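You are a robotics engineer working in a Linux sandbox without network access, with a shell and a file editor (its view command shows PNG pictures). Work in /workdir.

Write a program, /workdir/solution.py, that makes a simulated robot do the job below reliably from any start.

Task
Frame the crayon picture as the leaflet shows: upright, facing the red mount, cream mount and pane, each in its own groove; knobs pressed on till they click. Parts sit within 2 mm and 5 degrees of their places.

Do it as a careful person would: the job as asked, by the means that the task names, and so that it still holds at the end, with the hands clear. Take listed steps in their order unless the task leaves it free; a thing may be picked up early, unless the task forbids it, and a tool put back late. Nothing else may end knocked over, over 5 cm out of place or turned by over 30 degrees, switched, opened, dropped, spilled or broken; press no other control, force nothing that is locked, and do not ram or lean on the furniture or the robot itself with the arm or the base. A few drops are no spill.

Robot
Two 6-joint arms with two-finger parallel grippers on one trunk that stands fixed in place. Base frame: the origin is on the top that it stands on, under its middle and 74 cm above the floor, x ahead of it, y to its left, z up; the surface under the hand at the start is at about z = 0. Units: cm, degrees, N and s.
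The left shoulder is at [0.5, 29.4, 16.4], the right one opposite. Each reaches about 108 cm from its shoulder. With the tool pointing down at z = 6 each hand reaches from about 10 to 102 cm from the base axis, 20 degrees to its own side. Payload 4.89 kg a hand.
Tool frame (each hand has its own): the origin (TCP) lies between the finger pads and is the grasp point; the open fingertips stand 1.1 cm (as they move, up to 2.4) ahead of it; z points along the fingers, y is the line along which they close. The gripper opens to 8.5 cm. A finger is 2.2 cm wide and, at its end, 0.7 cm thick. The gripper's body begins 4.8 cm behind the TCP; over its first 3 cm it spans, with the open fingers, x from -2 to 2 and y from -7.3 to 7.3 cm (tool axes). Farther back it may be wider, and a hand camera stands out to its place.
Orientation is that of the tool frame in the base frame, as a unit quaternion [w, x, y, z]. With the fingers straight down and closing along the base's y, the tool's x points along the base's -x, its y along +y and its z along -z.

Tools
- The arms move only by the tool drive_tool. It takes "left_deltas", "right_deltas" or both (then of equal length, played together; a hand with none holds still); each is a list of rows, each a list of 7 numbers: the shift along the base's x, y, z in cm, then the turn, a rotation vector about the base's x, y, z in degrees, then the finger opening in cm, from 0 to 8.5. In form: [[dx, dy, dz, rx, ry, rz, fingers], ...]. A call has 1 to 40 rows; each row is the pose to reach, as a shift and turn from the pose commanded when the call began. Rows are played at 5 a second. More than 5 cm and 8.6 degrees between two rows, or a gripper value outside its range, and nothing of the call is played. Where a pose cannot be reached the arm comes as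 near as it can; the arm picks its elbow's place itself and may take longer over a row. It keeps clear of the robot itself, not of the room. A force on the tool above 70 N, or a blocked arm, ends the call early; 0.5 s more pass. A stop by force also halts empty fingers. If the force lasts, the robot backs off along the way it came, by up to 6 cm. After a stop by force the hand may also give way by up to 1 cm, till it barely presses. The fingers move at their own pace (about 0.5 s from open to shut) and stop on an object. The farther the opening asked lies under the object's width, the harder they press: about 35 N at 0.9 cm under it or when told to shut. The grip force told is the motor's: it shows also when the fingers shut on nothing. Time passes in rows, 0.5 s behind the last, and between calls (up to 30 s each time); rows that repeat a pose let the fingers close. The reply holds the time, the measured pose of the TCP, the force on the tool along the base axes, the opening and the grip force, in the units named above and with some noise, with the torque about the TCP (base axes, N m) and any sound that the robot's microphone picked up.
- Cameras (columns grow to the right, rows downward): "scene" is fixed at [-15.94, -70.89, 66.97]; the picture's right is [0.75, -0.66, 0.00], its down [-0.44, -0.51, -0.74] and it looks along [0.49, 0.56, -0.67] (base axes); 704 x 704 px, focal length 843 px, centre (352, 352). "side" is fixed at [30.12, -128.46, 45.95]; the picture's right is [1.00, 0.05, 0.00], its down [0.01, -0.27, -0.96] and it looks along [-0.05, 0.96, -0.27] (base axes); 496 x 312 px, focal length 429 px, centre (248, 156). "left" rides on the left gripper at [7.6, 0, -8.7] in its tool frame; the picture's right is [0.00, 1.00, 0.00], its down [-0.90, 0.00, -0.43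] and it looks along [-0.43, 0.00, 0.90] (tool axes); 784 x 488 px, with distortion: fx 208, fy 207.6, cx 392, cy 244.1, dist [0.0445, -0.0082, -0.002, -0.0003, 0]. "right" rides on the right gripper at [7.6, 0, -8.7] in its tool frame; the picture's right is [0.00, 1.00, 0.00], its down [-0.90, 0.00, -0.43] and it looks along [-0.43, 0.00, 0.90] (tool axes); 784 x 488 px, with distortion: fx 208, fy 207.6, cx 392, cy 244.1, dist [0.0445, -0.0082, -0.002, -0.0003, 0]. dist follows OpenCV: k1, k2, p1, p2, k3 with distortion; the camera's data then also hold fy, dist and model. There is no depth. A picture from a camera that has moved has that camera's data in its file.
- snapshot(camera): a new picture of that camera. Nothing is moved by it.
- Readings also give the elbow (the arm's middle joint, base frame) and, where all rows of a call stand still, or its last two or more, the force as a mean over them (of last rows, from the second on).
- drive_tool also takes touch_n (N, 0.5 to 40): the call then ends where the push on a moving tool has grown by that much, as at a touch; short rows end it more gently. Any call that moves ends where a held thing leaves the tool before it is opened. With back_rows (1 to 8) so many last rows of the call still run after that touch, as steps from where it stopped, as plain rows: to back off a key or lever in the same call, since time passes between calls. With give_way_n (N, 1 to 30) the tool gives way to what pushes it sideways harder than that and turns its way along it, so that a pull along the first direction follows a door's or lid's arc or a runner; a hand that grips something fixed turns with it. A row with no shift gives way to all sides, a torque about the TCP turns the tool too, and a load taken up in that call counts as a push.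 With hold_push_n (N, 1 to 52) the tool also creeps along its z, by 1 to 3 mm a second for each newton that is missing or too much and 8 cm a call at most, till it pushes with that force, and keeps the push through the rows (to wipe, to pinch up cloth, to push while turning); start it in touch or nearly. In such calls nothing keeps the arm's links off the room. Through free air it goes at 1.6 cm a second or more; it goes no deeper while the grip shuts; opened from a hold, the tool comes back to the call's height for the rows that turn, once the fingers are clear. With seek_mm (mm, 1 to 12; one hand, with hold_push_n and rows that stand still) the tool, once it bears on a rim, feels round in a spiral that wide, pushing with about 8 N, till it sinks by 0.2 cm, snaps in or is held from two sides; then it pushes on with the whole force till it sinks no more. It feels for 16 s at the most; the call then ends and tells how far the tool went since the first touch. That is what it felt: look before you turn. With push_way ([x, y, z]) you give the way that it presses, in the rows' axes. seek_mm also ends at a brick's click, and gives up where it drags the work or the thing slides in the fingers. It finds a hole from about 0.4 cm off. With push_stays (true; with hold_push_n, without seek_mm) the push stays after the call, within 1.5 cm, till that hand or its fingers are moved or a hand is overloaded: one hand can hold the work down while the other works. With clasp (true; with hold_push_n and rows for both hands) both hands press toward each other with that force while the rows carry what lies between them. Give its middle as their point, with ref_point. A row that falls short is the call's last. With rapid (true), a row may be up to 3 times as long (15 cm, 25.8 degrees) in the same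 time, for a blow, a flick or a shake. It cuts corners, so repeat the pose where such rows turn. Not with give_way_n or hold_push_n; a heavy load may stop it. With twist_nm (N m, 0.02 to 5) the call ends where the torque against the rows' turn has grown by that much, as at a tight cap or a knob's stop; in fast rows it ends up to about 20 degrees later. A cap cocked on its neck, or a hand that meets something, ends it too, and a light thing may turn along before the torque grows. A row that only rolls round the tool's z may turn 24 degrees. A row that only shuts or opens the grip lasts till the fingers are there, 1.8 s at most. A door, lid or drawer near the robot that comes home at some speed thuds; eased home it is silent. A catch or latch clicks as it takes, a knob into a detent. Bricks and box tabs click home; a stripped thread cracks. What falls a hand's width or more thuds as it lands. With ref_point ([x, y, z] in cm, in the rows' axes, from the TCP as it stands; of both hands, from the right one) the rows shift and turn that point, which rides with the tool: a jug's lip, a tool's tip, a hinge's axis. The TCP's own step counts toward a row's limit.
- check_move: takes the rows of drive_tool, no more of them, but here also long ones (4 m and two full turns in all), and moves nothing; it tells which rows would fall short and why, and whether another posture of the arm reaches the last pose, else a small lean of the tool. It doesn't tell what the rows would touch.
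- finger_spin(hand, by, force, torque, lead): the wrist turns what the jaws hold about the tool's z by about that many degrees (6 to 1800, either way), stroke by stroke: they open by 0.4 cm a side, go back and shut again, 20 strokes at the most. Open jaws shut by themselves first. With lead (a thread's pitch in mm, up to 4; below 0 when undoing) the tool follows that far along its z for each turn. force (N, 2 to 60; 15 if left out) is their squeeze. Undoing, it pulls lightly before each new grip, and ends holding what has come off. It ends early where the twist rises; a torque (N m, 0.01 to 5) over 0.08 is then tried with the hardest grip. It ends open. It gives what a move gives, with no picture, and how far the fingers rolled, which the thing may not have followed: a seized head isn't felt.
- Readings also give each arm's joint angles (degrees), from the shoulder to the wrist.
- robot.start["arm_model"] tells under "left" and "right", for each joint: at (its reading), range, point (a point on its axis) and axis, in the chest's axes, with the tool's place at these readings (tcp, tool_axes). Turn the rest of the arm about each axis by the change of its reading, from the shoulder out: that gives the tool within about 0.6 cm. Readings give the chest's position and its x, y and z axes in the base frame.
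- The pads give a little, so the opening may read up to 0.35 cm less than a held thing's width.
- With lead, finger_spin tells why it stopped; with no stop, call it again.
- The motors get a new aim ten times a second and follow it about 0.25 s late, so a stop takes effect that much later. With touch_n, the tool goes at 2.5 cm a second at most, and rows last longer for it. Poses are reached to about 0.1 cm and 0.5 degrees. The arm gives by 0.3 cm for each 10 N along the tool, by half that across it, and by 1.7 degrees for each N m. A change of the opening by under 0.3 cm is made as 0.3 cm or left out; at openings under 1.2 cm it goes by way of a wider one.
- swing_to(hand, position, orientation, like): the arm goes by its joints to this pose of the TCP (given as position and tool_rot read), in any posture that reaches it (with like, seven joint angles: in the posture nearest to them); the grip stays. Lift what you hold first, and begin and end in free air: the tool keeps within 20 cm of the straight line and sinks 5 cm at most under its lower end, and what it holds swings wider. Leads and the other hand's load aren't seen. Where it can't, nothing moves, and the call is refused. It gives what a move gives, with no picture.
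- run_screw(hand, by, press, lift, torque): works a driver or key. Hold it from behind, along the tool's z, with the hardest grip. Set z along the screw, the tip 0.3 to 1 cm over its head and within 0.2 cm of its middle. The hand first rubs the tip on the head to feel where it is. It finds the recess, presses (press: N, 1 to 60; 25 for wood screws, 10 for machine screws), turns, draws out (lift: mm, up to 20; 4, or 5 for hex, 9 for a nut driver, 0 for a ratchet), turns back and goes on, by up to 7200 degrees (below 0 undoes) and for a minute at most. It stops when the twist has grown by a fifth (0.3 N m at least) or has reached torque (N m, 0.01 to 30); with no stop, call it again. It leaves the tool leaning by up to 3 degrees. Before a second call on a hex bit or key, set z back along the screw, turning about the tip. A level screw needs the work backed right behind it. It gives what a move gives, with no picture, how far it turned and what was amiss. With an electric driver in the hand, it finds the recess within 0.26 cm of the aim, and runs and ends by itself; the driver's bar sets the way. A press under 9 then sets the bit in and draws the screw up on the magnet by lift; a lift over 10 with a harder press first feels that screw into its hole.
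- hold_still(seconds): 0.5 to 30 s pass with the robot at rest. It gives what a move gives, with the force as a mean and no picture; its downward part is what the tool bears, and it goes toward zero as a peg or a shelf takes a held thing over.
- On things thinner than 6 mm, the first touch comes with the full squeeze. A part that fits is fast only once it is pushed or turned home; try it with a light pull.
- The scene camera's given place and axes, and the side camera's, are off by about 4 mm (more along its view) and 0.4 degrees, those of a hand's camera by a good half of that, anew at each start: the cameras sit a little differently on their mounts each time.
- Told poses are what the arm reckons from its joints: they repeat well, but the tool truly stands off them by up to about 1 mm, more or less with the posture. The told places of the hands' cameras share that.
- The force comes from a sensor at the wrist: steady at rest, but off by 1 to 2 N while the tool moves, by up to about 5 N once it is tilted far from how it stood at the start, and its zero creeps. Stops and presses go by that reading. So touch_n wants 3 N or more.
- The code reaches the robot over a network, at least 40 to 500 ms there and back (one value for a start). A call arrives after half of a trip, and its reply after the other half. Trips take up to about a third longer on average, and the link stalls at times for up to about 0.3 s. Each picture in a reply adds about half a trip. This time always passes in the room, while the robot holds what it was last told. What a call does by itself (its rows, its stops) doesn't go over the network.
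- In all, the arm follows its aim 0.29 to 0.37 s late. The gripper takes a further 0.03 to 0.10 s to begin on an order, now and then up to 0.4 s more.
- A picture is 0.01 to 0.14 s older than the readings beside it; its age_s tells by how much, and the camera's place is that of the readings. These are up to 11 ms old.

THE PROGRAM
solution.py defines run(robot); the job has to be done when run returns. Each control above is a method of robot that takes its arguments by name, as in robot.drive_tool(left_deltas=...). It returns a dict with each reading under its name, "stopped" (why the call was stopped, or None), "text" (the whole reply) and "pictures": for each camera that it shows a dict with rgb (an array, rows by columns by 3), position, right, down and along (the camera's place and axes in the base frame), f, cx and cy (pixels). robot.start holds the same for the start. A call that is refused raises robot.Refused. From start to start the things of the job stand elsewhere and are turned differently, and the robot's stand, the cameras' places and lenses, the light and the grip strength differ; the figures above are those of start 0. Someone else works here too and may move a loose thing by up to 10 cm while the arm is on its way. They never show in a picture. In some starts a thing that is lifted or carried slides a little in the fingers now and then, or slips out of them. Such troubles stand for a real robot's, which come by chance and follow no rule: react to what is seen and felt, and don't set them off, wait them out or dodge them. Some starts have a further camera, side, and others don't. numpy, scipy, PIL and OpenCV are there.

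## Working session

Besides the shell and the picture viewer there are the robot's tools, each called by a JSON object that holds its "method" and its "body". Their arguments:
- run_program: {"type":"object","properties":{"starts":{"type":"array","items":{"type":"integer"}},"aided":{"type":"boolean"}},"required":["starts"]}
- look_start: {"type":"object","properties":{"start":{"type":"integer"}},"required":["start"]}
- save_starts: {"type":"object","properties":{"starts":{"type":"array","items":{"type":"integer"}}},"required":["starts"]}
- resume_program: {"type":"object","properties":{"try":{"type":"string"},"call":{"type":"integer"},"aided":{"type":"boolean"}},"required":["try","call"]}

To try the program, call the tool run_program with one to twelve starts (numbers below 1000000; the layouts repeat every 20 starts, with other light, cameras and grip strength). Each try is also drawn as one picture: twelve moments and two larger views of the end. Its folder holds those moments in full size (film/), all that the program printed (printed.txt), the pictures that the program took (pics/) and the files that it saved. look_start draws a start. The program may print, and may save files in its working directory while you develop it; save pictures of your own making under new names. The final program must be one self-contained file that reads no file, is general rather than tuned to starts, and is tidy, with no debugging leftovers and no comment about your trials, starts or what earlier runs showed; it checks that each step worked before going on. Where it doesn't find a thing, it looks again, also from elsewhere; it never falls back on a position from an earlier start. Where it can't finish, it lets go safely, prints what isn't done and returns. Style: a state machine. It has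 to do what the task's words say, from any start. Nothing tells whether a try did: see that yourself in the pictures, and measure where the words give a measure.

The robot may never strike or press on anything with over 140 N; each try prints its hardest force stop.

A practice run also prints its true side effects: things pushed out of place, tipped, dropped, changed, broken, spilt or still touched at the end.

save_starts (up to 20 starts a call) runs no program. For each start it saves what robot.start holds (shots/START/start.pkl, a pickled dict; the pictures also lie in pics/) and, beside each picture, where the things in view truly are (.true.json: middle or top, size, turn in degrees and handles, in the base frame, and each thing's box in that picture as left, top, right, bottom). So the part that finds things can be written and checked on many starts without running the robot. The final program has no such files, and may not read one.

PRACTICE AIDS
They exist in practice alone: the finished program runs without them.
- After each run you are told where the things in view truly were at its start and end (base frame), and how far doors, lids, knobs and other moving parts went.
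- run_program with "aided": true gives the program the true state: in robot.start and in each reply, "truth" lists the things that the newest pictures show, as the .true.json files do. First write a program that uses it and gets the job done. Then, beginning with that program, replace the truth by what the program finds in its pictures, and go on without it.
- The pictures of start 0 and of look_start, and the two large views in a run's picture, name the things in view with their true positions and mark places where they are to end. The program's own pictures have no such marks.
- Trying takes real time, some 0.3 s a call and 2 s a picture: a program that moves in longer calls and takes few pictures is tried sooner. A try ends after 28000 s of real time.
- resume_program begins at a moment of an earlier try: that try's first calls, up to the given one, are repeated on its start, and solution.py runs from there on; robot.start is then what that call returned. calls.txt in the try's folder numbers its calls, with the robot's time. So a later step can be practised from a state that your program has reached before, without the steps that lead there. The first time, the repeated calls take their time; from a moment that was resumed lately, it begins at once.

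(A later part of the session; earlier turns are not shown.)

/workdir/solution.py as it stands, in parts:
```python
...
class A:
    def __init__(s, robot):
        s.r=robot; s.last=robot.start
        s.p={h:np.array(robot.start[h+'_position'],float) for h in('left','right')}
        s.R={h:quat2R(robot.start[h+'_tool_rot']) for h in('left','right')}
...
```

View /workdir/runs/004_start0/film.png

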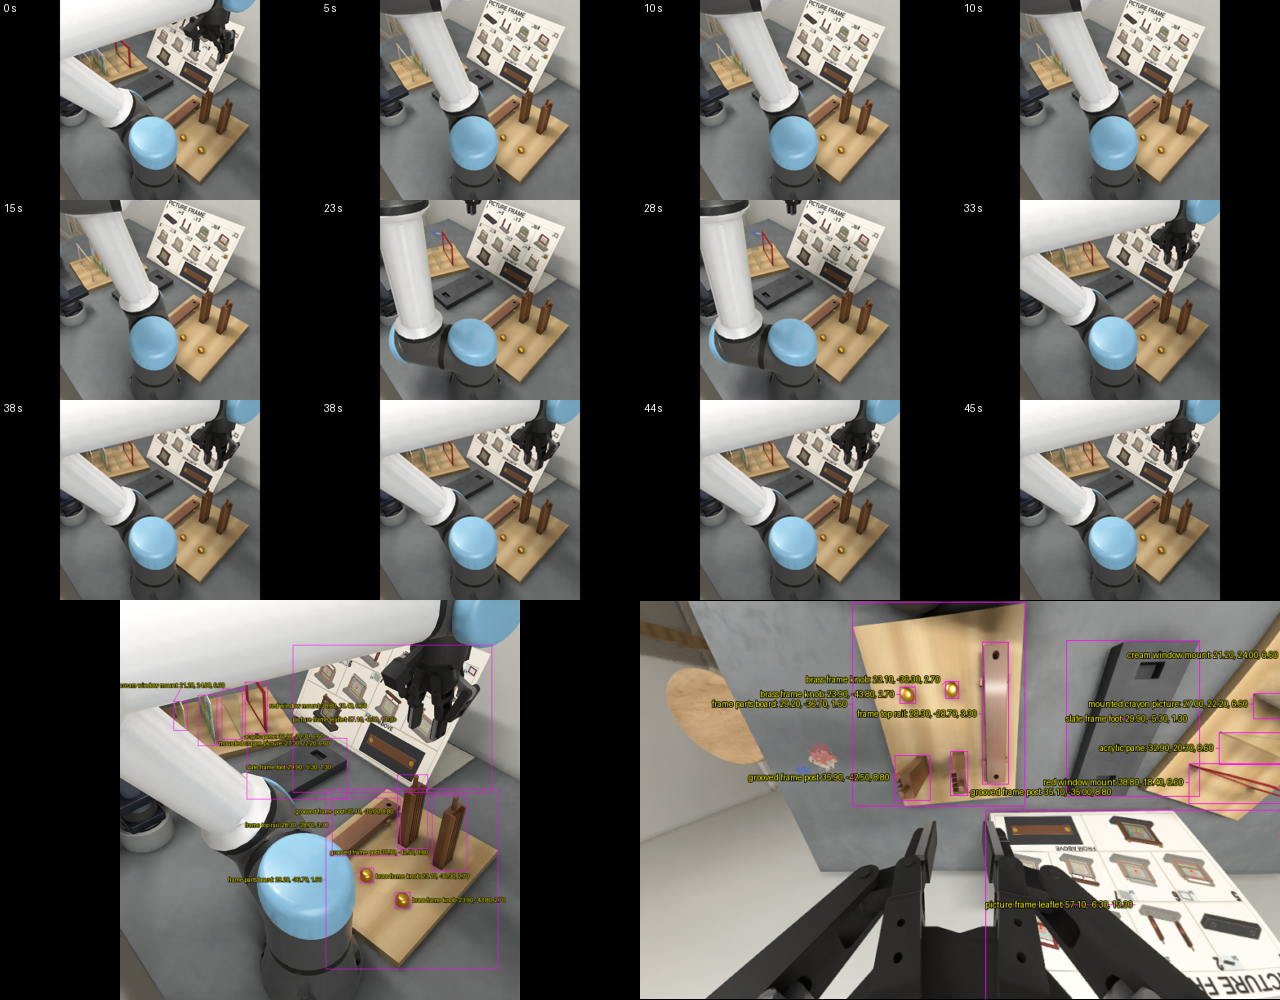

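```bash
mkdir -p /workdir/src && cd /workdir && cat > src/a_base.py <<'EOF'
import itertools

import cv2
import numpy as np
from scipy import ndimage
from scipy.spatial.transform import Rotation, Slerp

HANDS = ("left", "right")
OTHER = {"left": "right", "right": "left"}


class Trouble(Exception):
    """A step did not work; the state machine decides what to try next."""


# --------------------------------------------------------------------------
# Rigid transforms (4 x 4, cm and degrees)
# --------------------------------------------------------------------------

def rigid(position=(0, 0, 0), rotation=None):
    pose = np.eye(4)
    pose[:3, 3] = position
    if rotation is not None:
        pose[:3, :3] = rotation
    return pose


def shift(x=0.0, y=0.0, z=0.0):
    return rigid((x, y, z))


def turn(x=0.0, y=0.0, z=0.0):
    """A turn by the rotation vector (x, y, z)."""
    return rigid(rotation=cv2.Rodrigues(np.radians([x, y, z]))[0])


def nudge(step):
    """The transform of a six-vector: a shift, then a rotation vector."""
    return shift(*step[:3]) @ turn(*step[3:])


def rotvec(rotation):
    return Rotation.from_matrix(rotation).as_rotvec(degrees=True)


def gap(first, second):
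    """The six-vector that leads from one pose to another, in the first one's axes."""
    between = inverse(first) @ second
    return np.r_[between[:3, 3], rotvec(between[:3, :3])]


def inverse(pose):
    return rigid(-pose[:3, :3].T @ pose[:3, 3], pose[:3, :3].T)


def carry(pose, points):
    return np.asarray(points, float) @ pose[:3, :3].T + pose[:3, 3]


def yaw_of(pose):
    return np.degrees(np.arctan2(pose[1, 0], pose[0, 0]))


def tilt_of(pose):
    return np.degrees(np.arccos(np.clip(pose[2, 2], -1, 1)))


def wrap(angle):
    return (angle + 180) % 360 - 180


def flat(x, y, z, yaw):
    """An upright pose."""
    return shift(x, y, z) @ turn(z=yaw)


def hand_pose(position, yaw, lean=0.0):
    """Fingers down, the camera on the side opposite to yaw, the wrist leaning toward yaw."""
    return rigid(position) @ turn(z=yaw) @ turn(y=180 + lean)


def box(x, y, z):
    """A box as its lowest and its highest corner; a single number is a half width."""
    spans = [(-s, s) if np.isscalar(s) else sorted(s) for s in (x, y, z)]
    return np.array(spans, float).T
EOF
cat > src/c_vision.py <<'EOF'


# --------------------------------------------------------------------------
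# Pictures, and fitting shapes to their edges
# --------------------------------------------------------------------------

CAMERA_MOUNT = shift(7.6, 0, -8.75) @ turn(y=-25.5) @ turn(z=90)
PROFILE_STEP = 0.5
UNIT_STEPS = [nudge(1e-3 * row) for row in np.eye(6)]


def fingertip(opening):
    """How far the fingertips stand ahead of the TCP."""
    return 5.715 * np.sqrt(1 - (opening / 11.43 - 0.103) ** 2) - 3.285


def gripper_boxes(opening):
    """What the gripper hides, in the tool frame."""
    half, tip = opening / 2, fingertip(opening)
    boxes = [box(3.9, 4.5, (-16, -6.0)), box(2.0, 4.5, (-8, -4.6))]
    for side in (-1, 1):
        boxes += [box(1.15, (side * half, side * (half + 0.8)), (tip - 4, tip + 0.03)),
                  box(1.15, (side * (half + 0.7), side * (half + 1.6)), (tip - 4, tip - 0.3)),
                  box(2.0, (side * half, side * (half + 3.4)), (-8, tip - 3.5)),
                  box(2.0, (side * half, side * 7.4), (-8, tip - 5.5))]
    return boxes


class Unknown:
    """A pose that pictures can correct; sigma tells how far it may be from its guess."""

    def __init__(self, pose, sigma=(0,) * 6):
        self.pose = pose
        self.expect(sigma)

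    def expect(self, sigma):
        self.guess, self.sigma = self.pose.copy(), np.array(sigma, float)


class Thing(Unknown):
    """A shape in the room or, with holder set, in that hand's tool frame."""

    def __init__(self, name, shape, pose):
        super().__init__(pose)
        self.name, self.shape, self.holder = name, shape, None


class View:
    """One picture of a hand camera, with both hands as they stood."""

    def __init__(self, picture, hand, tools, openings, mount):
        self.hand, self.tools, self.openings, self.mount = hand, tools, openings, mount
        self.offset = Unknown(np.eye(4))
        self.focal = np.array([picture["f"], picture.get("fy", picture["f"])])
        self.centre = np.array([picture["cx"], picture["cy"]]) - 0.5
        self.dist = picture.get("dist", np.zeros(5))
        self.rgb = np.asarray(picture["rgb"], np.float32)
        smooth = cv2.GaussianBlur(self.rgb, (0, 0), 0.6)
        self.tone = 12 * np.sqrt(smooth + 20)
        grain = self.tone - cv2.GaussianBlur(self.tone, (0, 0), 1.5)
        self.faint = 0.5 + 1.2 * float(np.median(np.abs(grain)))

    def tool(self, hand):
        return self.tools[hand] @ self.offset.pose if hand == self.hand else self.tools[hand]

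    def camera(self):
        return self.tool(self.hand) @ self.mount.pose

    def seen(self, thing):
        """The thing's pose in the camera's axes."""
        pose = self.tool(thing.holder) @ thing.pose if thing.holder else thing.pose
        return inverse(self.camera()) @ pose

    def pixels(self, points):
        """Pixels of points given in the camera's axes; far outside for what is out of view."""
        depth = np.maximum(points[..., 2], 1e-6)
        x, y = points[..., 0] / depth, points[..., 1] / depth
        ahead = x * x + y * y < 4.5
        x, y = np.where(ahead, x, 0), np.where(ahead, y, 0)
        r2 = x * x + y * y
        k1, k2, p1, p2, k3 = self.dist
        radial = 1 + r2 * (k1 + r2 * (k2 + r2 * k3))
        u = x * radial + 2 * p1 * x * y + p2 * (r2 + 2 * x * x)
        v = y * radial + 2 * p2 * x * y + p1 * (r2 + 2 * y * y)
        return np.where(ahead[..., None], np.stack([u, v], -1) * self.focal + self.centre, -1e3)

    def inside(self, pixels, margin=4):
        size = np.array(self.rgb.shape[1::-1])
        return np.all((pixels > margin) & (pixels < size - 1 - margin), axis=-1)

    def hidden(self, points, things, own=None):
        """Which points (camera axes) lie behind a gripper or one of the things."""
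        to_camera = inverse(self.camera())
        solids = [(to_camera @ self.tool(h), gripper_boxes(self.openings[h]), 0.05) for h in HANDS]
        solids += [(self.seen(t), t.shape.solids, -0.03 if t is own else 0.04) for t in things]
        blocked = np.zeros(points.shape[:-1], bool)
        for pose, boxes, grow in solids:
            eye = inverse(pose)[:3, 3]
            rays = points @ pose[:3, :3]
            reciprocal = 1 / np.where(np.abs(rays) < 1e-9, 1e-9, rays)
            reach = 1 if grow < 0 else 1 - 0.3 / np.linalg.norm(rays, axis=-1)
            for low, high in boxes:
                a, b = (low - grow - eye) * reciprocal, (high + grow - eye) * reciprocal
                enter, leave = np.minimum(a, b).max(-1), np.maximum(a, b).min(-1)
                blocked |= (enter < leave) & (enter > 0) & (enter < reach)
        return blocked


def sample(image, pixels):
    """Bilinear values of an image at an array of pixels."""
    count = pixels[..., 0].size
    padded = np.zeros((-(-count // 1024) * 1024, 2), np.float32)
    padded[:count] = pixels.reshape(-1, 2)
    values = cv2.remap(image, padded.reshape(-1, 1024, 2), None, cv2.INTER_LINEAR,
                       borderMode=cv2.BORDER_REPLICATE)
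    return values.reshape((-1,) + image.shape[2:])[:count].reshape(pixels.shape[:-1] + image.shape[2:])


class Trace:
    """The visible edges of one thing in one view, and the contrast found across them."""

    def __init__(self, view, thing, things, reach):
        self.view, self.thing = view, thing
        pose = view.seen(thing)
        edges = thing.shape.edges(inverse(pose)[:3, 3])
        spans = np.linalg.norm(edges[:, 1] - edges[:, 0], axis=1)
        ranges = np.linalg.norm(carry(pose, edges.mean(1)), axis=1)
        counts = np.clip(np.round(spans / ranges * view.focal[0] / 7), 1, 30).astype(int)
        self.edge = np.repeat(np.arange(len(edges)), counts)
        along = np.concatenate([(np.arange(n) + 0.5) / n for n in counts])
        start, run = edges[self.edge, 0], (edges[:, 1] - edges[:, 0])[self.edge]
        points = start + run * along[:, None]
        half = 0.4 * run / counts[self.edge, None]
        ends = np.stack([carry(pose, points - half), carry(pose, points + half)])
        tips = view.pixels(ends)
        tangent = tips[1] - tips[0]
        length = np.linalg.norm(tangent, axis=1)
        keep = view.inside(tips).all(0) & (length > 1.0)
        keep &= ~view.hidden(ends, [thing] + [t for t in things if t is not thing], thing).any(0)
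        self.points, self.edge, tangent = points[keep], self.edge[keep], tangent[keep]
        self.weight = np.minimum(length[keep] / 5, 1)
        self.normal = tangent[:, ::-1] * (1, -1) / length[keep, None]
        self.origin = self.project()
        self.offsets = np.arange(-reach, reach + 0.01, PROFILE_STEP)
        self.profile = self.contrast(tangent) if keep.any() else np.zeros((0, len(self.offsets)))

    def contrast(self, tangent):
        offsets = np.r_[self.offsets[0] - PROFILE_STEP, self.offsets, self.offsets[-1] + PROFILE_STEP]
        strip = (self.origin[:, None, None] + offsets[None, :, None, None] * self.normal[:, None, None]
                 + np.linspace(-0.5, 0.5, 5)[None, None, :, None] * tangent[:, None, None])
        tones = sample(self.view.tone, strip).mean(2)
        return np.linalg.norm(tones[:, 2:] - tones[:, :-2], axis=-1) / np.sqrt(3)

    def project(self):
        return self.view.pixels(carry(self.view.seen(self.thing), self.points))

    def moved(self):
        """How far each sample has gone across its edge since the picture was read."""
        return np.sum((self.project() - self.origin) * self.normal, axis=1)

    def slopes(self, unknowns):
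        """Pixels across each edge for a unit step in each of the unknowns' six ways."""
        base, result = self.moved(), np.zeros((len(self.points), 6 * len(unknowns)))
        for index, unknown in enumerate(unknowns):
            if unknown in (self.thing, self.view.offset, self.view.mount):
                pose = unknown.pose
                for way in np.flatnonzero(unknown.sigma):
                    unknown.pose = pose @ UNIT_STEPS[way]
                    result[:, 6 * index + way] = (self.moved() - base) * 1e3
                unknown.pose = pose
        return result

    def peaks(self):
        """Places across each edge where the contrast peaks, and how clear each peak is."""
        left, middle, right = self.profile[:, :-2], self.profile[:, 1:-1], self.profile[:, 2:]
        is_peak = (middle > left) & (middle >= right)
        bend = np.minimum(left - 2 * middle + right, -1e-6)
        places = self.offsets[1:-1] + PROFILE_STEP * np.clip(0.5 * (left - right) / bend, -1, 1)
        rival = 0.25 * ndimage.maximum_filter1d(middle, 13, axis=1)
        clear = middle ** 2 / (middle ** 2 + (1.5 * self.view.faint) ** 2 + rival ** 2)
        return places, np.where(is_peak, clear, 0)

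    def match(self, width):
        """Each sample's distance to the best peak within about width pixels, and its worth."""
        places, clear = self.peaks()
        apart = places - self.moved()[:, None]
        worth = clear / (1 + (apart / width) ** 2) ** 2
        best = worth.argmax(1)[:, None]
        return np.take_along_axis(apart, best, 1)[:, 0], np.take_along_axis(worth, best, 1)[:, 0]

    def support(self):
        """The share of the visible edges that the picture shows where the shape has them."""
        if self.weight.sum() < 4:
            return 0.0
        return float(np.average(self.match(2.0)[1], weights=self.weight))


def search(thing, views, things, spread):
    """Move a thing to where its edges meet the most contrast, within spread (six half ranges)."""
    ways = np.flatnonzero(spread)
    spread, kept = np.array(spread, float)[ways], thing.sigma
    thing.sigma = np.isin(np.arange(6), ways).astype(float)
    traces = [Trace(view, thing, things, 24) for view in views]
    slopes = np.vstack([t.slopes([thing])[:, ways] for t in traces])
    thing.sigma = kept
    if len(slopes) < 4:
        return
    weight = np.concatenate([t.weight for t in traces])
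    ridges = np.vstack([np.pad(t.peaks()[1], ((0, 0), (1, 1))) for t in traces])
    rows, middle = np.arange(len(slopes)), ridges.shape[1] // 2
    chance = np.random.default_rng(0)
    starts = np.vstack([np.zeros(len(ways)), chance.uniform(-1, 1, (2500, len(ways)))])
    for blur, scatter in ((2.0, 0.2), (1.3, 0.07), (0.8, 0.025), (0.8, 0)):
        kernel = np.exp(-0.5 * (np.arange(-12, 13) * PROFILE_STEP / blur) ** 2)
        padded = np.pad(ridges, ((0, 0), (12, 12)))
        field = np.max([k * padded[:, i:i + ridges.shape[1]] for i, k in enumerate(kernel)], axis=0)
        columns = np.round((starts * spread) @ slopes.T / PROFILE_STEP).astype(int) + middle
        scores = field[rows, np.clip(columns, 0, 2 * middle)] @ weight / weight.sum()
        best = starts[np.argsort(0.01 * (starts ** 2).sum(1) - scores)[:25]]
        starts = np.vstack([best, np.repeat(best, 50, 0) + chance.normal(0, scatter, (1250, len(ways)))])
    step = np.zeros(6)
    step[ways] = best[0] * spread
    thing.pose = thing.pose @ nudge(step)


def refine(fitted, views, things, widths=(2.0, 1.2, 0.8)):
    """Least-squares fit of all free poses to the edges; returns each fitted thing's support."""
    unknowns = list(fitted) + [v.offset for v in views] + list({id(v.mount): v.mount for v in views}.values())
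    unknowns = [u for u in unknowns if u.sigma.any()]
    sigma = np.concatenate([u.sigma for u in unknowns] + [np.zeros(0)])
    free = sigma > 0
    for width in widths:
        traces = [Trace(view, thing, things, 6) for view in views for thing in fitted]
        traces = [t for t in traces if len(t.points)]
        if not traces or not free.any():
            break
        slopes = np.vstack([t.slopes(unknowns) for t in traces])[:, free]
        for _ in range(4):
            apart, worth = map(np.concatenate, zip(*[t.match(width) for t in traces]))
            weight = worth * np.concatenate([t.weight for t in traces]) / 0.7 ** 2
            off = np.concatenate([gap(u.guess, u.pose) for u in unknowns])[free]
            normal = slopes.T @ (slopes * weight[:, None]) + np.diag(sigma[free] ** -2)
            step = np.zeros(len(sigma))
            step[free] = np.linalg.solve(normal, slopes.T @ (weight * apart) - off / sigma[free] ** 2)
            for unknown, own_step in zip(unknowns, step.reshape(-1, 6)):
                unknown.pose = unknown.pose @ nudge(own_step)
    return [support(thing, [t for t in traces if t.thing is thing]) for thing in fitted]


def support(thing, traces):
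    amounts = [t.weight.sum() for t in traces]
    return float(np.average([t.support() for t in traces], weights=amounts)) if sum(amounts) > 0 else 0.0
EOF
cat > src/b_shapes.py <<'EOF'


# --------------------------------------------------------------------------
# The kit's shapes
# --------------------------------------------------------------------------

class Shape:
    """Straight edges, round bodies (x, y and a profile of radius and height) and solid boxes."""

    def __init__(self, lines=(), rounds=(), solids=(), bulk=None):
        self.lines = np.array(lines, float).reshape(-1, 2, 3)
        self.solids = list(solids)
        self.bulk = self.solids if bulk is None else bulk
        self.rounds = [np.vstack([ring(x, y, r, z, 24) for r, z in profile]) for x, y, profile in rounds]

    def edges(self, eye):
        """All edges as seen from eye, with the outlines of the round bodies."""
        result = [self.lines]
        for cloud in self.rounds:
            ahead = cloud.mean(0) - eye
            across = np.linalg.svd(ahead[None])[2][1:]
            rays = cloud - eye
            image = 1e3 * (rays @ across.T) / (rays @ ahead)[:, None] * np.linalg.norm(ahead)
            result.append(loop(cloud[cv2.convexHull(image.astype(np.float32), returnPoints=False)[:, 0]]))
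        return np.concatenate(result)


def loop(corners):
    corners = np.array(corners, float)
    return np.stack([corners, np.roll(corners, -1, axis=0)], axis=1)


def ring(x, y, radius, z, count=14):
    angles = np.arange(count) * 2 * np.pi / count
    return np.c_[x + radius * np.cos(angles), y + radius * np.sin(angles), np.full(count, z)]


def rectangle(x, y, z, middle=0.0):
    return loop([(middle - x, -y, z), (middle + x, -y, z), (middle + x, y, z), (middle - x, y, z)])


def box_edges(x, y, low, high):
    bottom, top = rectangle(x, y, low), rectangle(x, y, high)
    return np.concatenate([bottom, top, np.stack([bottom[:, 0], top[:, 0]], axis=1)])
EOF
cat > dev.py <<'EOF'
import pickle,glob,json,os
src=''.join(open(f).read() for f in sorted(glob.glob('/workdir/src/*.py')))
open('/workdir/tmp/all.py','w').write(src)
exec(compile(src,'/workdir/tmp/all.py','exec'))
np.set_printoptions(precision=3,suppress=True,linewidth=200)
def camT(c):
    M=np.c_[c['right'],c['down'],c['along']]
    return rigid(c['position'],Rotation.from_matrix(M).as_matrix())
def qT(p,q): return rigid(p,Rotation.from_quat([q[1],q[2],q[3],q[0]]).as_matrix())
def overlay(view,fitted,things=(),scale=2,crop=None,width=1.5):
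    im=cv2.resize(view.rgb[...,::-1].astype(np.uint8),None,fx=scale,fy=scale,interpolation=cv2.INTER_CUBIC)
    pts=[]
    for th in fitted:
        t=Trace(view,th,things,6)
        if not len(t.points): continue
        a,w=t.match(width)
        for o,n,ww in zip(t.origin,t.normal,w):
            p=(o+0.5)*scale-0.5; d=np.array([n[1],-n[0]])*scale*0.8
            cv2.line(im,tuple(((p-d)*16).astype(int).tolist()),tuple(((p+d)*16).astype(int).tolist()),(0,255,0) if ww>0.4 else (0,0,255),1,cv2.LINE_AA,4)
        pts.append(t.origin)
    if crop=='auto' and pts:
        P=np.vstack(pts); lo=np.maximum(P.min(0)-15,0).astype(int); hi=(P.max(0)+15).astype(int); crop=(*lo,*hi)
    if crop is not None and crop!='auto': im=im[int(crop[1]*scale):int(crop[3]*scale),int(crop[0]*scale):int(crop[2]*scale)]
    return im
def tile(ims,cols,out='/workdir/tmp/a.png',size=None):
    if size:
        ims=[cv2.resize(i,None,fx=min(size[0]/i.shape[1],size[1]/i.shape[0]),fy=min(size[0]/i.shape[1],size[1]/i.shape[0]),interpolation=cv2.INTER_AREA) for i in ims]
    H=max(i.shape[0] for i in ims);W=max(i.shape[1] for i in ims)
    ims=[cv2.copyMakeBorder(i,0,H-i.shape[0],0,W-i.shape[1],0) for i in ims]
    while len(ims)%cols: ims.append(np.zeros_like(ims[0]))
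    cv2.imwrite(out,np.vstack([np.hstack(ims[r:r+cols]) for r in range(0,len(ims),cols)]))
def fitdims(make,x0,things_of,views,iters=6,width=1.0,others=()):
    """joint fit of shape dimensions (numeric) and poses"""
    x=np.array(x0,float)
    for it in range(iters):
        sh=make(x)
        for t in things_of: t.shape=sh
        refine(things_of,views,list(things_of)+list(others),(width,))
        unk=list(things_of)+[v.offset for v in views]+list({id(v.mount):v.mount for v in views}.values())
        unk=[u for u in unk if u.sigma.any()]
        sig=np.concatenate([u.sigma for u in unk]); free=sig>0
        J=[];A=[];W=[]
        for v in views:
            for th in things_of:
                th.shape=sh
                t=Trace(v,th,list(things_of)+list(others),6)
                if not len(t.points): continue
                eye=inverse(v.seen(th))[:3,3]
                E=sh.edges(eye); e=E[t.edge]; al=np.linalg.norm(t.points-e[:,0],axis=1)/np.linalg.norm(e[:,1]-e[:,0],axis=1)
                cols=[]
                for k in range(len(x)):
                    x2=x.copy();x2[k]+=1e-5;E2=make(x2).edges(eye)
                    if len(E2)!=len(E): cols.append(np.zeros(len(al)));continue
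                    e2=E2[t.edge];p2=e2[:,0]+(e2[:,1]-e2[:,0])*al[:,None]
                    c=np.sum((v.pixels(carry(v.seen(th),p2))-t.origin)*t.normal,1)*1e5
                    cols.append(np.where(np.abs(c)<500,c,0))
                a,w=t.match(width)
                J.append(np.c_[t.slopes(unk)[:,free],np.array(cols).T]);A.append(a);W.append(w*t.weight/0.49)
        J=np.vstack(J);A=np.concatenate(A);W=np.concatenate(W)
        off=np.r_[np.concatenate([gap(u.guess,u.pose) for u in unk])[free],np.zeros(len(x))]
        pr=np.r_[sig[free]**-2,np.full(len(x),10.)]
        N=J.T@(J*W[:,None])+np.diag(pr); st=np.linalg.solve(N,J.T@(W*A)-off*pr)
        x+=st[-len(x):]; s=np.zeros(len(sig)); s[free]=st[:-len(x)]
        for u,o in zip(unk,s.reshape(-1,6)): u.pose=u.pose@nudge(o)
    print('dims',x,'sd',np.sqrt(np.diag(np.linalg.inv(N)))[-len(x):],'rms',np.sqrt(np.average(A**2,weights=W)))
    return x
EOF
cat > t1.py <<'EOF'
exec(open('dev.py').read())
L=pickle.load(open('runs/003_start20/log.pkl','rb'))
print([gap(qT(l['p'],l['q'])@CAMERA_MOUNT,camT(l['cam']))[3:] for l in L[:6]])
def foot(x):
    a,b,sx,hx,hy=x
    return Shape(np.concatenate([box_edges(a,b,0,2.6)[4:],rectangle(hx,hy,2.6,sx),rectangle(hx,hy,2.6,-sx)]),solids=[box(a,b,(0,2.6))])
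for mode in ('cam','tcp'):
    mount=Unknown(CAMERA_MOUNT,(.3,.3,.3,.4,.4,.4))
    V=[]
    for l in L:
        T=camT(l['cam'])@inverse(CAMERA_MOUNT)
        if mode=='tcp': T[:3,3]=l['p']
        V.append(View(l['cam'],'right',{'right':T,'left':shift(0,0,200)},{'right':l['g'],'left':0},mount))
    F=Thing('foot',foot([12.5,5.5,9.1,1.2,2.0]),flat(29.9,-5.3,0,0)); F.expect((.3,.3,.03,0,0,1))
    vs=V[5:]
    print(refine([F],vs,[F],(4,3,2,1)))
    x=fitdims(foot,[12.5,5.5,9.1,1.2,2.0],[F],vs)
    print(mode,F.pose[:3,3],yaw_of(F.pose),gap(CAMERA_MOUNT,mount.pose),[round(v.faint,2) for v in vs[:3]])
    for v in vs: v.offset.expect((.05,.05,.05,.05,.05,.05))
    x=fitdims(foot,x,[F],vs)
    print(np.array([gap(np.eye(4),v.offset.pose) for v in vs]).std(0),gap(CAMERA_MOUNT,mount.pose))
tile([overlay(v,[F],[F],2,'auto') for v in vs[0:9:3]],3,size=(600,700))
EOF
python3 t1.py
```

```text
[array([ 0.012, -0.051, -0.007]), array([ 0.149, -0.026,  0.033]), array([ 0.017, -0.034, -0.045]), array([ 0.072, -0.057, -0.047]), array([ 0.065,  0.057, -0.076]), array([-0.042, -0.078, -0.062])]
[0.6471964489447558]
dims [12.504  5.502  8.999  1.057  1.853] sd [0.005 0.004 0.003 0.003 0.004] rms 0.2589354259879327
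cam [29.859 -5.337  0.033] 0.4082780613853253 [ 0.031  0.081 -0.043 -0.266  0.088  0.235] [0.88, 0.91, 0.91]
dims [12.513  5.507  9.005  1.057  1.855] sd [0.024 0.011 0.017 0.003 0.005] rms 0.20489297581848273
[0.01  0.015 0.015 0.005 0.007 0.008] [ 0.064  0.073 -0.017 -0.254  0.     0.157]
[0.6427874660045031]
dims [12.496  5.498  8.997  1.055  1.85 ] sd [0.004 0.004 0.003 0.003 0.004] rms 0.27597188909584347
tcp [29.92  -5.318 -0.01 ] 0.3427810381677593 [ 0.067  0.059 -0.012 -0.327 -0.033  0.245] [0.88, 0.91, 0.91]
dims [12.511  5.506  9.004  1.057  1.855] sd [0.024 0.011 0.017 0.003 0.005] rms 0.20502180712868812
[0.012 0.013 0.017 0.004 0.008 0.008] [ 0.07   0.089 -0.027 -0.26  -0.033  0.201]
```

View /workdir/tmp/a.png

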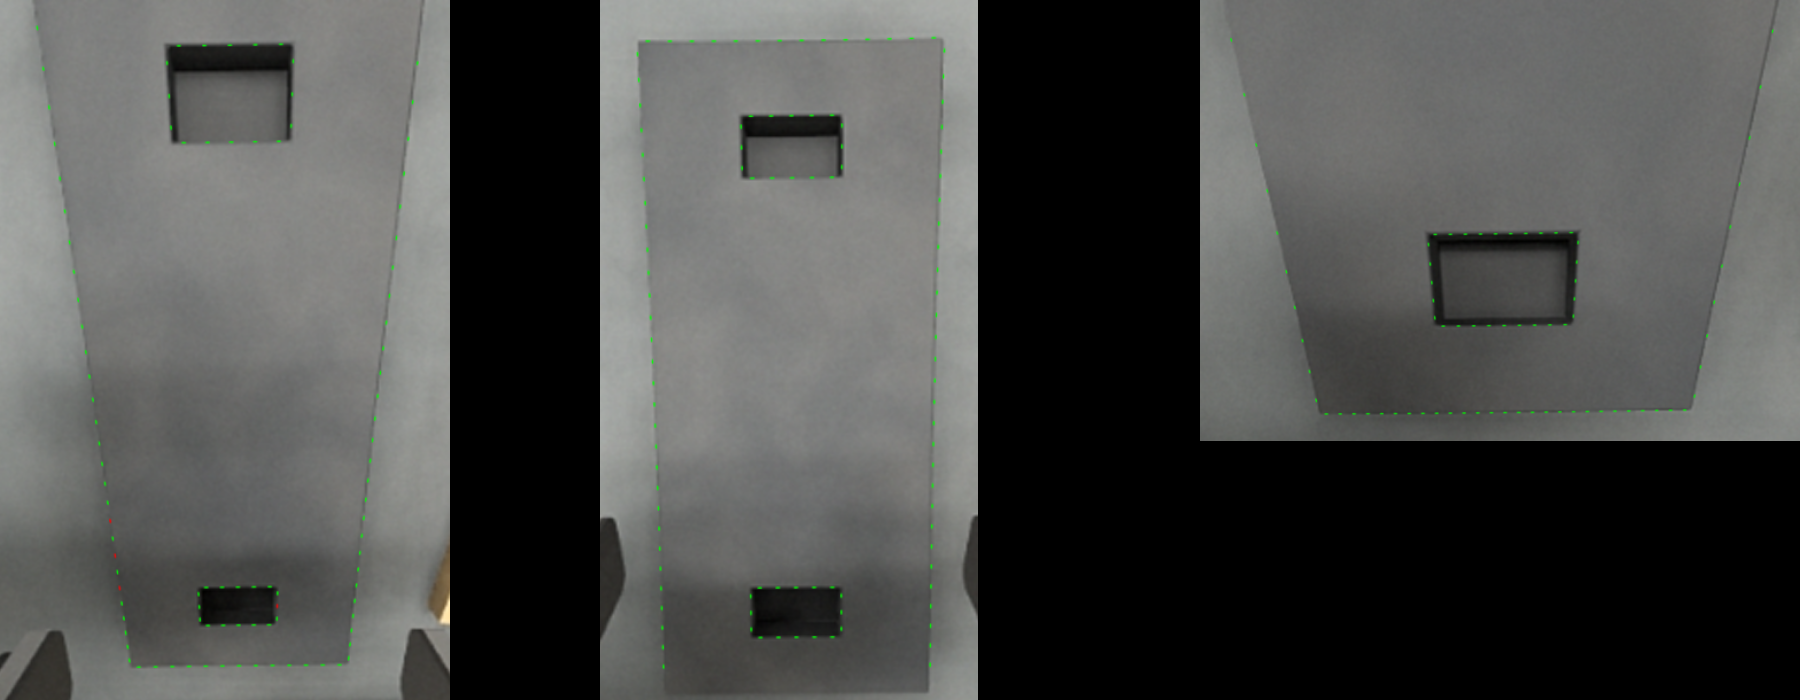

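```bash
cd /workdir && cat > t1.py <<'EOF'
exec(open('dev.py').read())
L=pickle.load(open('runs/003_start20/log.pkl','rb'))
mount=Unknown(CAMERA_MOUNT@nudge([.07,.075,-.02,-.29,-.03,.22]),(.03,.03,.03,.03,.03,.03))
V=[]
for l in L:
    T=camT(l['cam'])@inverse(CAMERA_MOUNT); T[:3,3]=l['p']
    V.append(View(l['cam'],'right',{'right':T,'left':shift(0,0,200)},{'right':l['g'],'left':0},mount))
vs=V[:5]
def post(x):
    a,b,H,px,pr,top,gx,p,gw,fl,ch=x
    E=box_edges(a,b,1.2,H)
    lines=[E[4],E[6],E[7],*E[8:]]
    lines+=[[(gx,-1.3,H),(gx,1.3,H)]]
    for k in (-1.5,-.5,.5,1.5):
        for s in (-1,1): lines.append([(a,k*p+s*gw,1.5),(a,k*p+s*gw,H-1)])
    return Shape(lines,[(px,0,[(pr,H+.3),(pr,top-ch),(pr-ch,top)])],[box(a,b,(0,H)),box((px-.25,px+.25),.25,(H,top-.1))])
x0=[1,1.8,14,-.3,.4,16.4,.2,.68,.15,0,.1]
P=[Thing('p',post(x0),flat(35.1,-35,.6,-84)),Thing('p',post(x0),flat(35.9,-42.5,.6,-84))]
for p in P: p.expect((.1,.1,0,0,0,1))
for v in vs: v.offset.expect((.02,.02,.02,.02,.02,.02))
print(refine(P,vs,P,(3,2)))
x=fitdims(post,x0,P,vs,8,2.0);x=fitdims(post,x,P,vs,6,1.0)
print([(p.pose[:3,3],yaw_of(p.pose)) for p in P])
ims=[overlay(v,P[1:],P,4,'auto') for v in (vs[2],vs[3],vs[4])]
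def rail(x):
    a,b,z0,z1,hx,r=x
    return Shape(np.concatenate([box_edges(a,b,z0,z1),loop(ring(hx,0,r,z1)),loop(ring(-hx,0,r,z1))]),solids=[box(a,b,(z0,z1))])
x0=[10.6,1.8,0,1.4,9.3,.5]
Rl=Thing('r',rail(x0),flat(28.3,-28.7,2.6,6)); Rl.expect((.1,.1,0,0,0,1))
x=fitdims(rail,x0,[Rl],V[:9],8,1.5,P); print(Rl.pose[:3,3],yaw_of(Rl.pose))
def board(x):
    a,b,h=x
    return Shape(box_edges(a,b,0,h),solids=[box(a,b,(0,h))])
B=Thing('b',board([12.5,15,1.8]),flat(29.2,-36.7,0,-84)); B.expect((.1,.1,0,0,0,1))
x=fitdims(board,[12.5,15,1.8],[B],V[:9],8,1.5,P); print(B.pose[:3,3],yaw_of(B.pose))
def knob(x):
    return Shape(rounds=[(0,0,[(x[0],0),(x[1],.3),(x[1],x[2]),(x[3],1.3),(x[4],1.55),(x[5],1.7)])],solids=[box(.7,.7,(0,1.3))])
x0=[1.0,1.1,.9,.95,.7,.35]
K=[Thing('k',knob(x0),flat(23.1,-36.3,1.8,0)),Thing('k',knob(x0),flat(23.9,-43.8,1.8,0))]
for k in K:k.expect((.1,.1,0,0,0,0))
x=fitdims(knob,x0,K,V[:9],8,1.0,P); print([k.pose[:3,3] for k in K])
for t in P+K+[Rl]: print(gap(B.pose,t.pose))
ims+=[overlay(vs[4],K[1:],P,8,'auto'),overlay(V[6],K[:1],P,8,'auto'),overlay(vs[1],[Rl],P,4,'auto')]
tile(ims,3,size=(600,600))
EOF
python3 t1.py
```

```text
[0.779693292487605, 0.7342382709220437]
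dims [ 1.006  1.799 13.83  -0.3    0.404 16.354  0.25   0.698  0.131  0.     0.007] sd [0.006 0.005 0.025 0.007 0.004 0.029 0.006 0.003 0.002 0.316 0.006] rms 0.3078050254532842
dims [ 1.006  1.8   13.827 -0.3    0.4   16.429  0.251  0.699  0.132 -0.     0.087] sd [0.006 0.005 0.025 0.007 0.003 0.056 0.007 0.003 0.002 0.316 0.056] rms 0.24021942978087849
[(array([ 35.074, -35.052,   0.6  ]), np.float64(-83.94172671176513)), (array([ 35.872, -42.512,   0.6  ]), np.float64(-83.81370117678725))]
dims [10.582  1.786  0.043  1.389  9.317  0.463] sd [0.014 0.006 0.025 0.024 0.021 0.015] rms 0.26048335716820437
[ 28.366 -28.762   2.6  ] 6.2338600368130725
dims [12.497 15.019  1.763] sd [0.007 0.01  0.014] rms 0.18392917206458279
[ 29.209 -36.713   0.   ] -83.8782886976394
dims [1.024 1.084 1.215 1.056 0.887 0.35 ] sd [0.024 0.016 0.126 0.025 0.039 0.316] rms 0.25125052811402276
[array([ 23.143, -36.383,   1.8  ]), array([ 23.945, -43.835,   1.8  ])]
[-1.026  6.008  0.6    0.     0.    -0.063]
[6.476 6.006 0.6   0.    0.    0.065]
[-0.975 -5.997  1.8    0.     0.    83.878]
[ 6.52  -5.994  1.8    0.     0.    83.878]
[-7.996  0.009  2.6    0.     0.    90.112]
```

View /workdir/tmp/a.png

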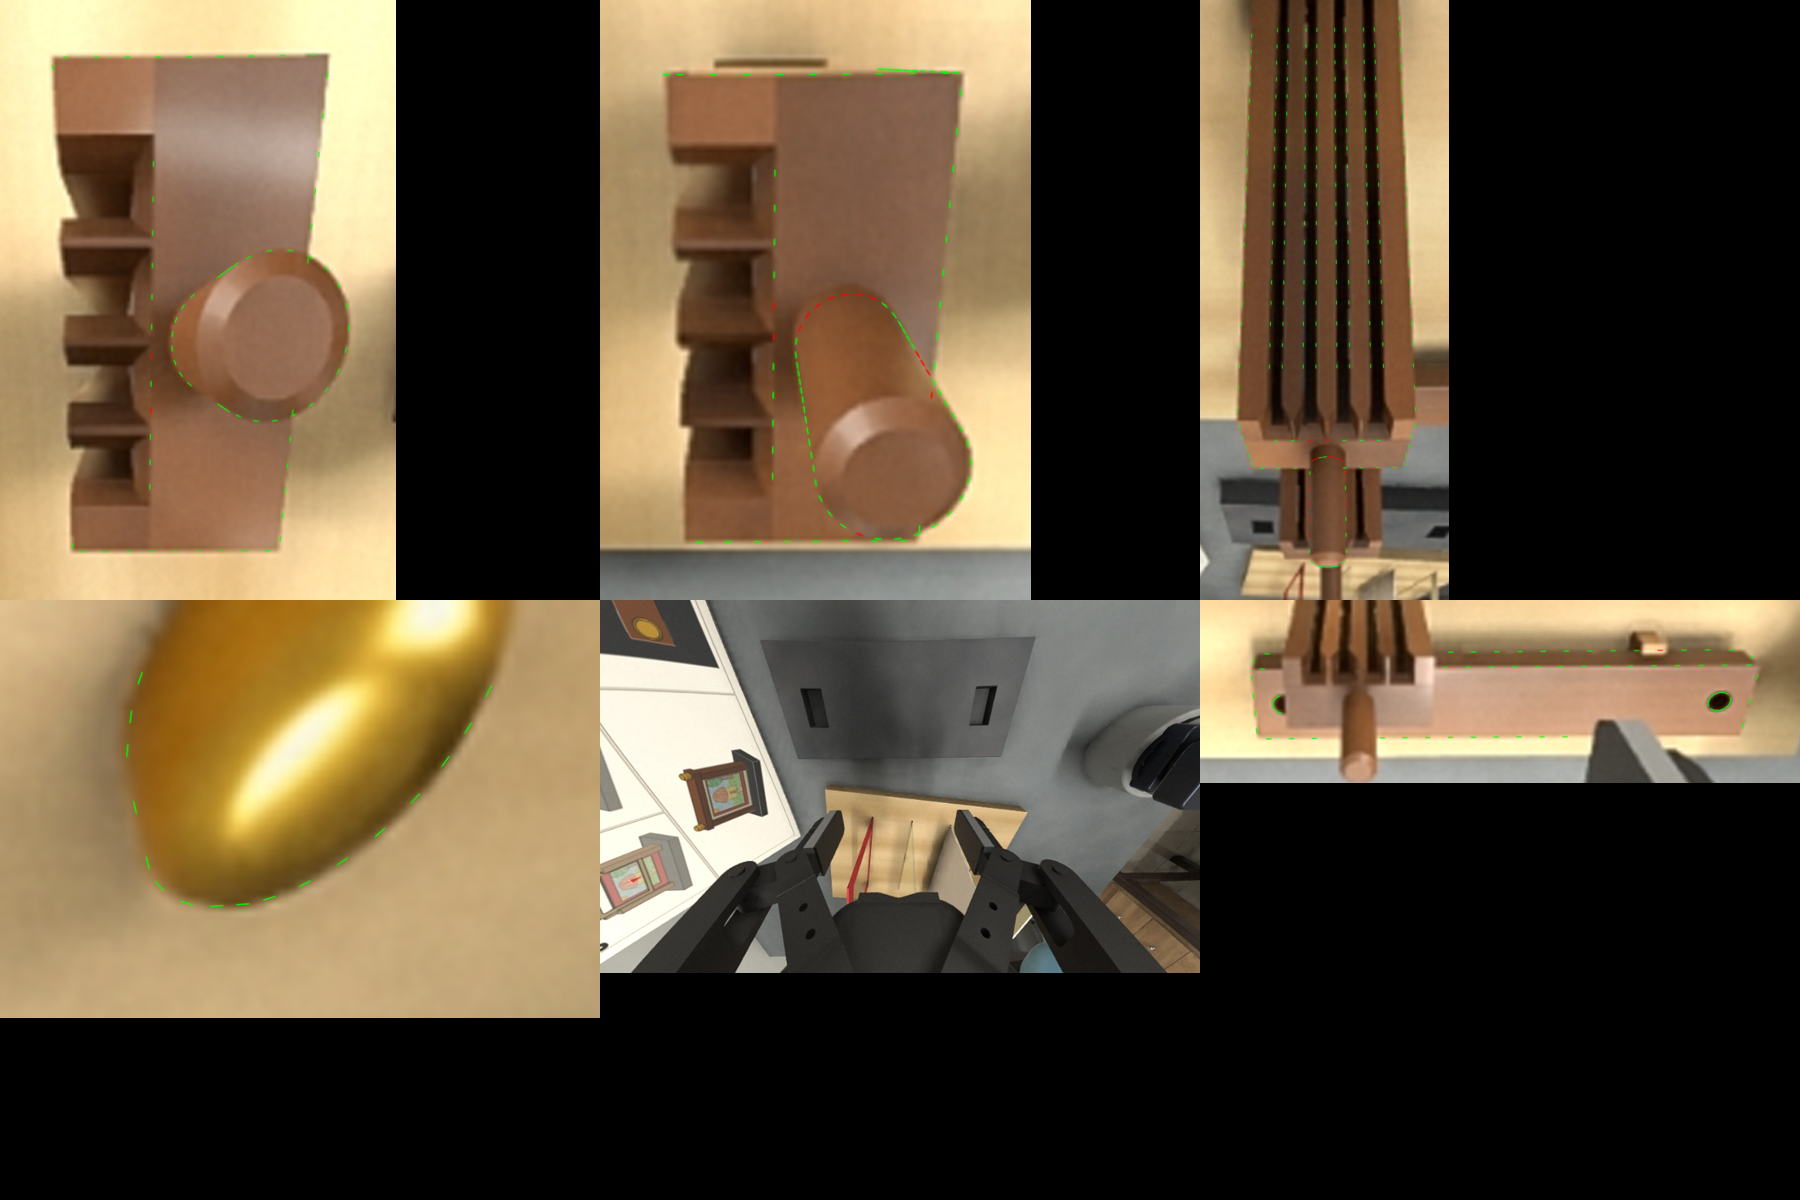

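```bash
cd /workdir && cat > t1.py <<'EOF'
exec(open('dev.py').read())
mount=Unknown(CAMERA_MOUNT,(.3,.3,.3,.4,.4,.4))
V={}
for n in ('008','010','013','015','017','020','022','026','028'):
    c=json.load(open(f'runs/002_start0/pics/{n}_left.json')); c['rgb']=cv2.imread(f'runs/002_start0/pics/{n}_left.png')[...,::-1]
    T=camT(c)@inverse(CAMERA_MOUNT)
    V[n]=View(c,'left',{'left':T,'right':shift(0,0,200)},{'left':8.5,'right':0},mount)
a,b,sx,hx,hy=12.5,5.5,9,1.05,1.85
F=Thing('foot',Shape(np.concatenate([box_edges(a,b,0,2.6)[4:],rectangle(hx,hy,2.6,sx),rectangle(hx,hy,2.6,-sx)]),solids=[box(a,b,(0,2.6))]),flat(29.9,-5.3,0,0)); F.expect((.3,.3,.03,0,0,1))
vs=list(V.values())
print(refine([F],vs,[F],(3,2,1)),gap(CAMERA_MOUNT,mount.pose))
mount.expect((.02,)*6)
B=Thing('b',Shape(box_edges(12.5,15,0,1.8),solids=[box(12.5,15,(0,1.8))]),flat(27.3,19.2,0,-98)); B.expect((.1,.1,0,0,0,1))
print(refine([B],vs,[B],(3,2,1)),B.pose[:3,3],yaw_of(B.pose))
def sheet(x,win=True):
    w,h,t,ww,wh=x
    L=box_edges(w,t,0,h)
    L=L[4:].copy(); L[4:,0,2]=1.3
    if win:
        for s in (-1,1): L=np.concatenate([L,loop([(-ww,s*t,h/2-wh),(ww,s*t,h/2-wh),(ww,s*t,h/2+wh),(-ww,s*t,h/2+wh)])])
        so=[box((ww,w),t,(0,h)),box((-ww,-w),t,(0,h)),box(w,t,(0,h/2-wh)),box(w,t,(h/2+wh,h))]
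    else: so=[box(w,t,(0,h))]
    return Shape(L,solids=so)
S={}
for n,y,x0,win in [('cream',-10.3,[8.55,12.1,.09,7.2,4.8],1),('pic',-4.1,[8.55,12.1,.1,0,0],0),('pane',2.1,[8.55,12.1,.1,0,0],0),('red',8.3,[8.55,12.1,.09,6.5,4.2],1)]:
    S[n]=(Thing(n,sheet(x0,win),B.pose@shift(0,y,.6)),x0,win)
vs=[V[k] for k in ('017','020','026','028')]
for n,(t,x0,win) in S.items():
    oth=[B]+[s[0] for k,s in S.items() if k not in('pane',n)]
    search(t,vs,oth,(.2,.6,0,4,0,.5)); t.expect((.1,.3,0,2,0,.5))
    x=fitdims(lambda x:sheet(x,win),x0,[t],vs,8,2.0,oth);x=fitdims(lambda x:sheet(x,win),x,[t],vs,4,1.0,oth)
    print(n,gap(B.pose,t.pose))
T=[s[0] for s in S.values()]
tile([overlay(V[k],T,[B]+[t for t in T if t.name!='pane'],3,'auto') for k in ('017','028')],2,size=(900,1000))
EOF
python3 t1.py
```

```text
[0.7934177586989523] [-0.193 -0.057 -0.107 -0.288 -0.068 -0.165]
[0.8348676970911585] [27.4   19.286  0.   ] -97.81387991640462
dims [ 8.52  12.096  0.103  7.097  5.127] sd [0.017 0.028 0.002 0.022 0.026] rms 0.41217796307206933
dims [ 8.511 12.097  0.103  7.061  5.142] sd [0.019 0.029 0.003 0.023 0.027] rms 0.2730324396704053
cream [ -0.005 -10.574   0.595  -3.064  -0.001   0.001]
dims [ 8.495 12.053  0.117  0.     0.   ] sd [0.028 0.038 0.004 0.316 0.316] rms 0.41102212779397945
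dims [ 8.486 12.056  0.117 -0.    -0.   ] sd [0.034 0.042 0.004 0.316 0.316] rms 0.3024073858048192
pic [-0.026 -4.312  0.6   -2.09  -0.    -0.04 ]
dims [ 8.479 12.125  0.114  0.     0.   ] sd [0.02  0.036 0.005 0.316 0.316] rms 0.50841149357877
dims [ 8.493 12.119  0.119  0.     0.   ] sd [0.021 0.038 0.006 0.316 0.316] rms 0.3414103509801636
pane [-0.014  1.877  0.6   -2.134  0.003 -0.055]
dims [ 8.472 12.063 -0.     6.465  4.527] sd [0.017 0.03  0.005 0.014 0.013] rms 0.28499683342317744
dims [ 8.47  12.056  0.     6.468  4.527] sd [0.017 0.031 0.005 0.014 0.014] rms 0.24604061821733175
red [-0.012  8.129  0.593 -2.61   0.    -0.025]
```

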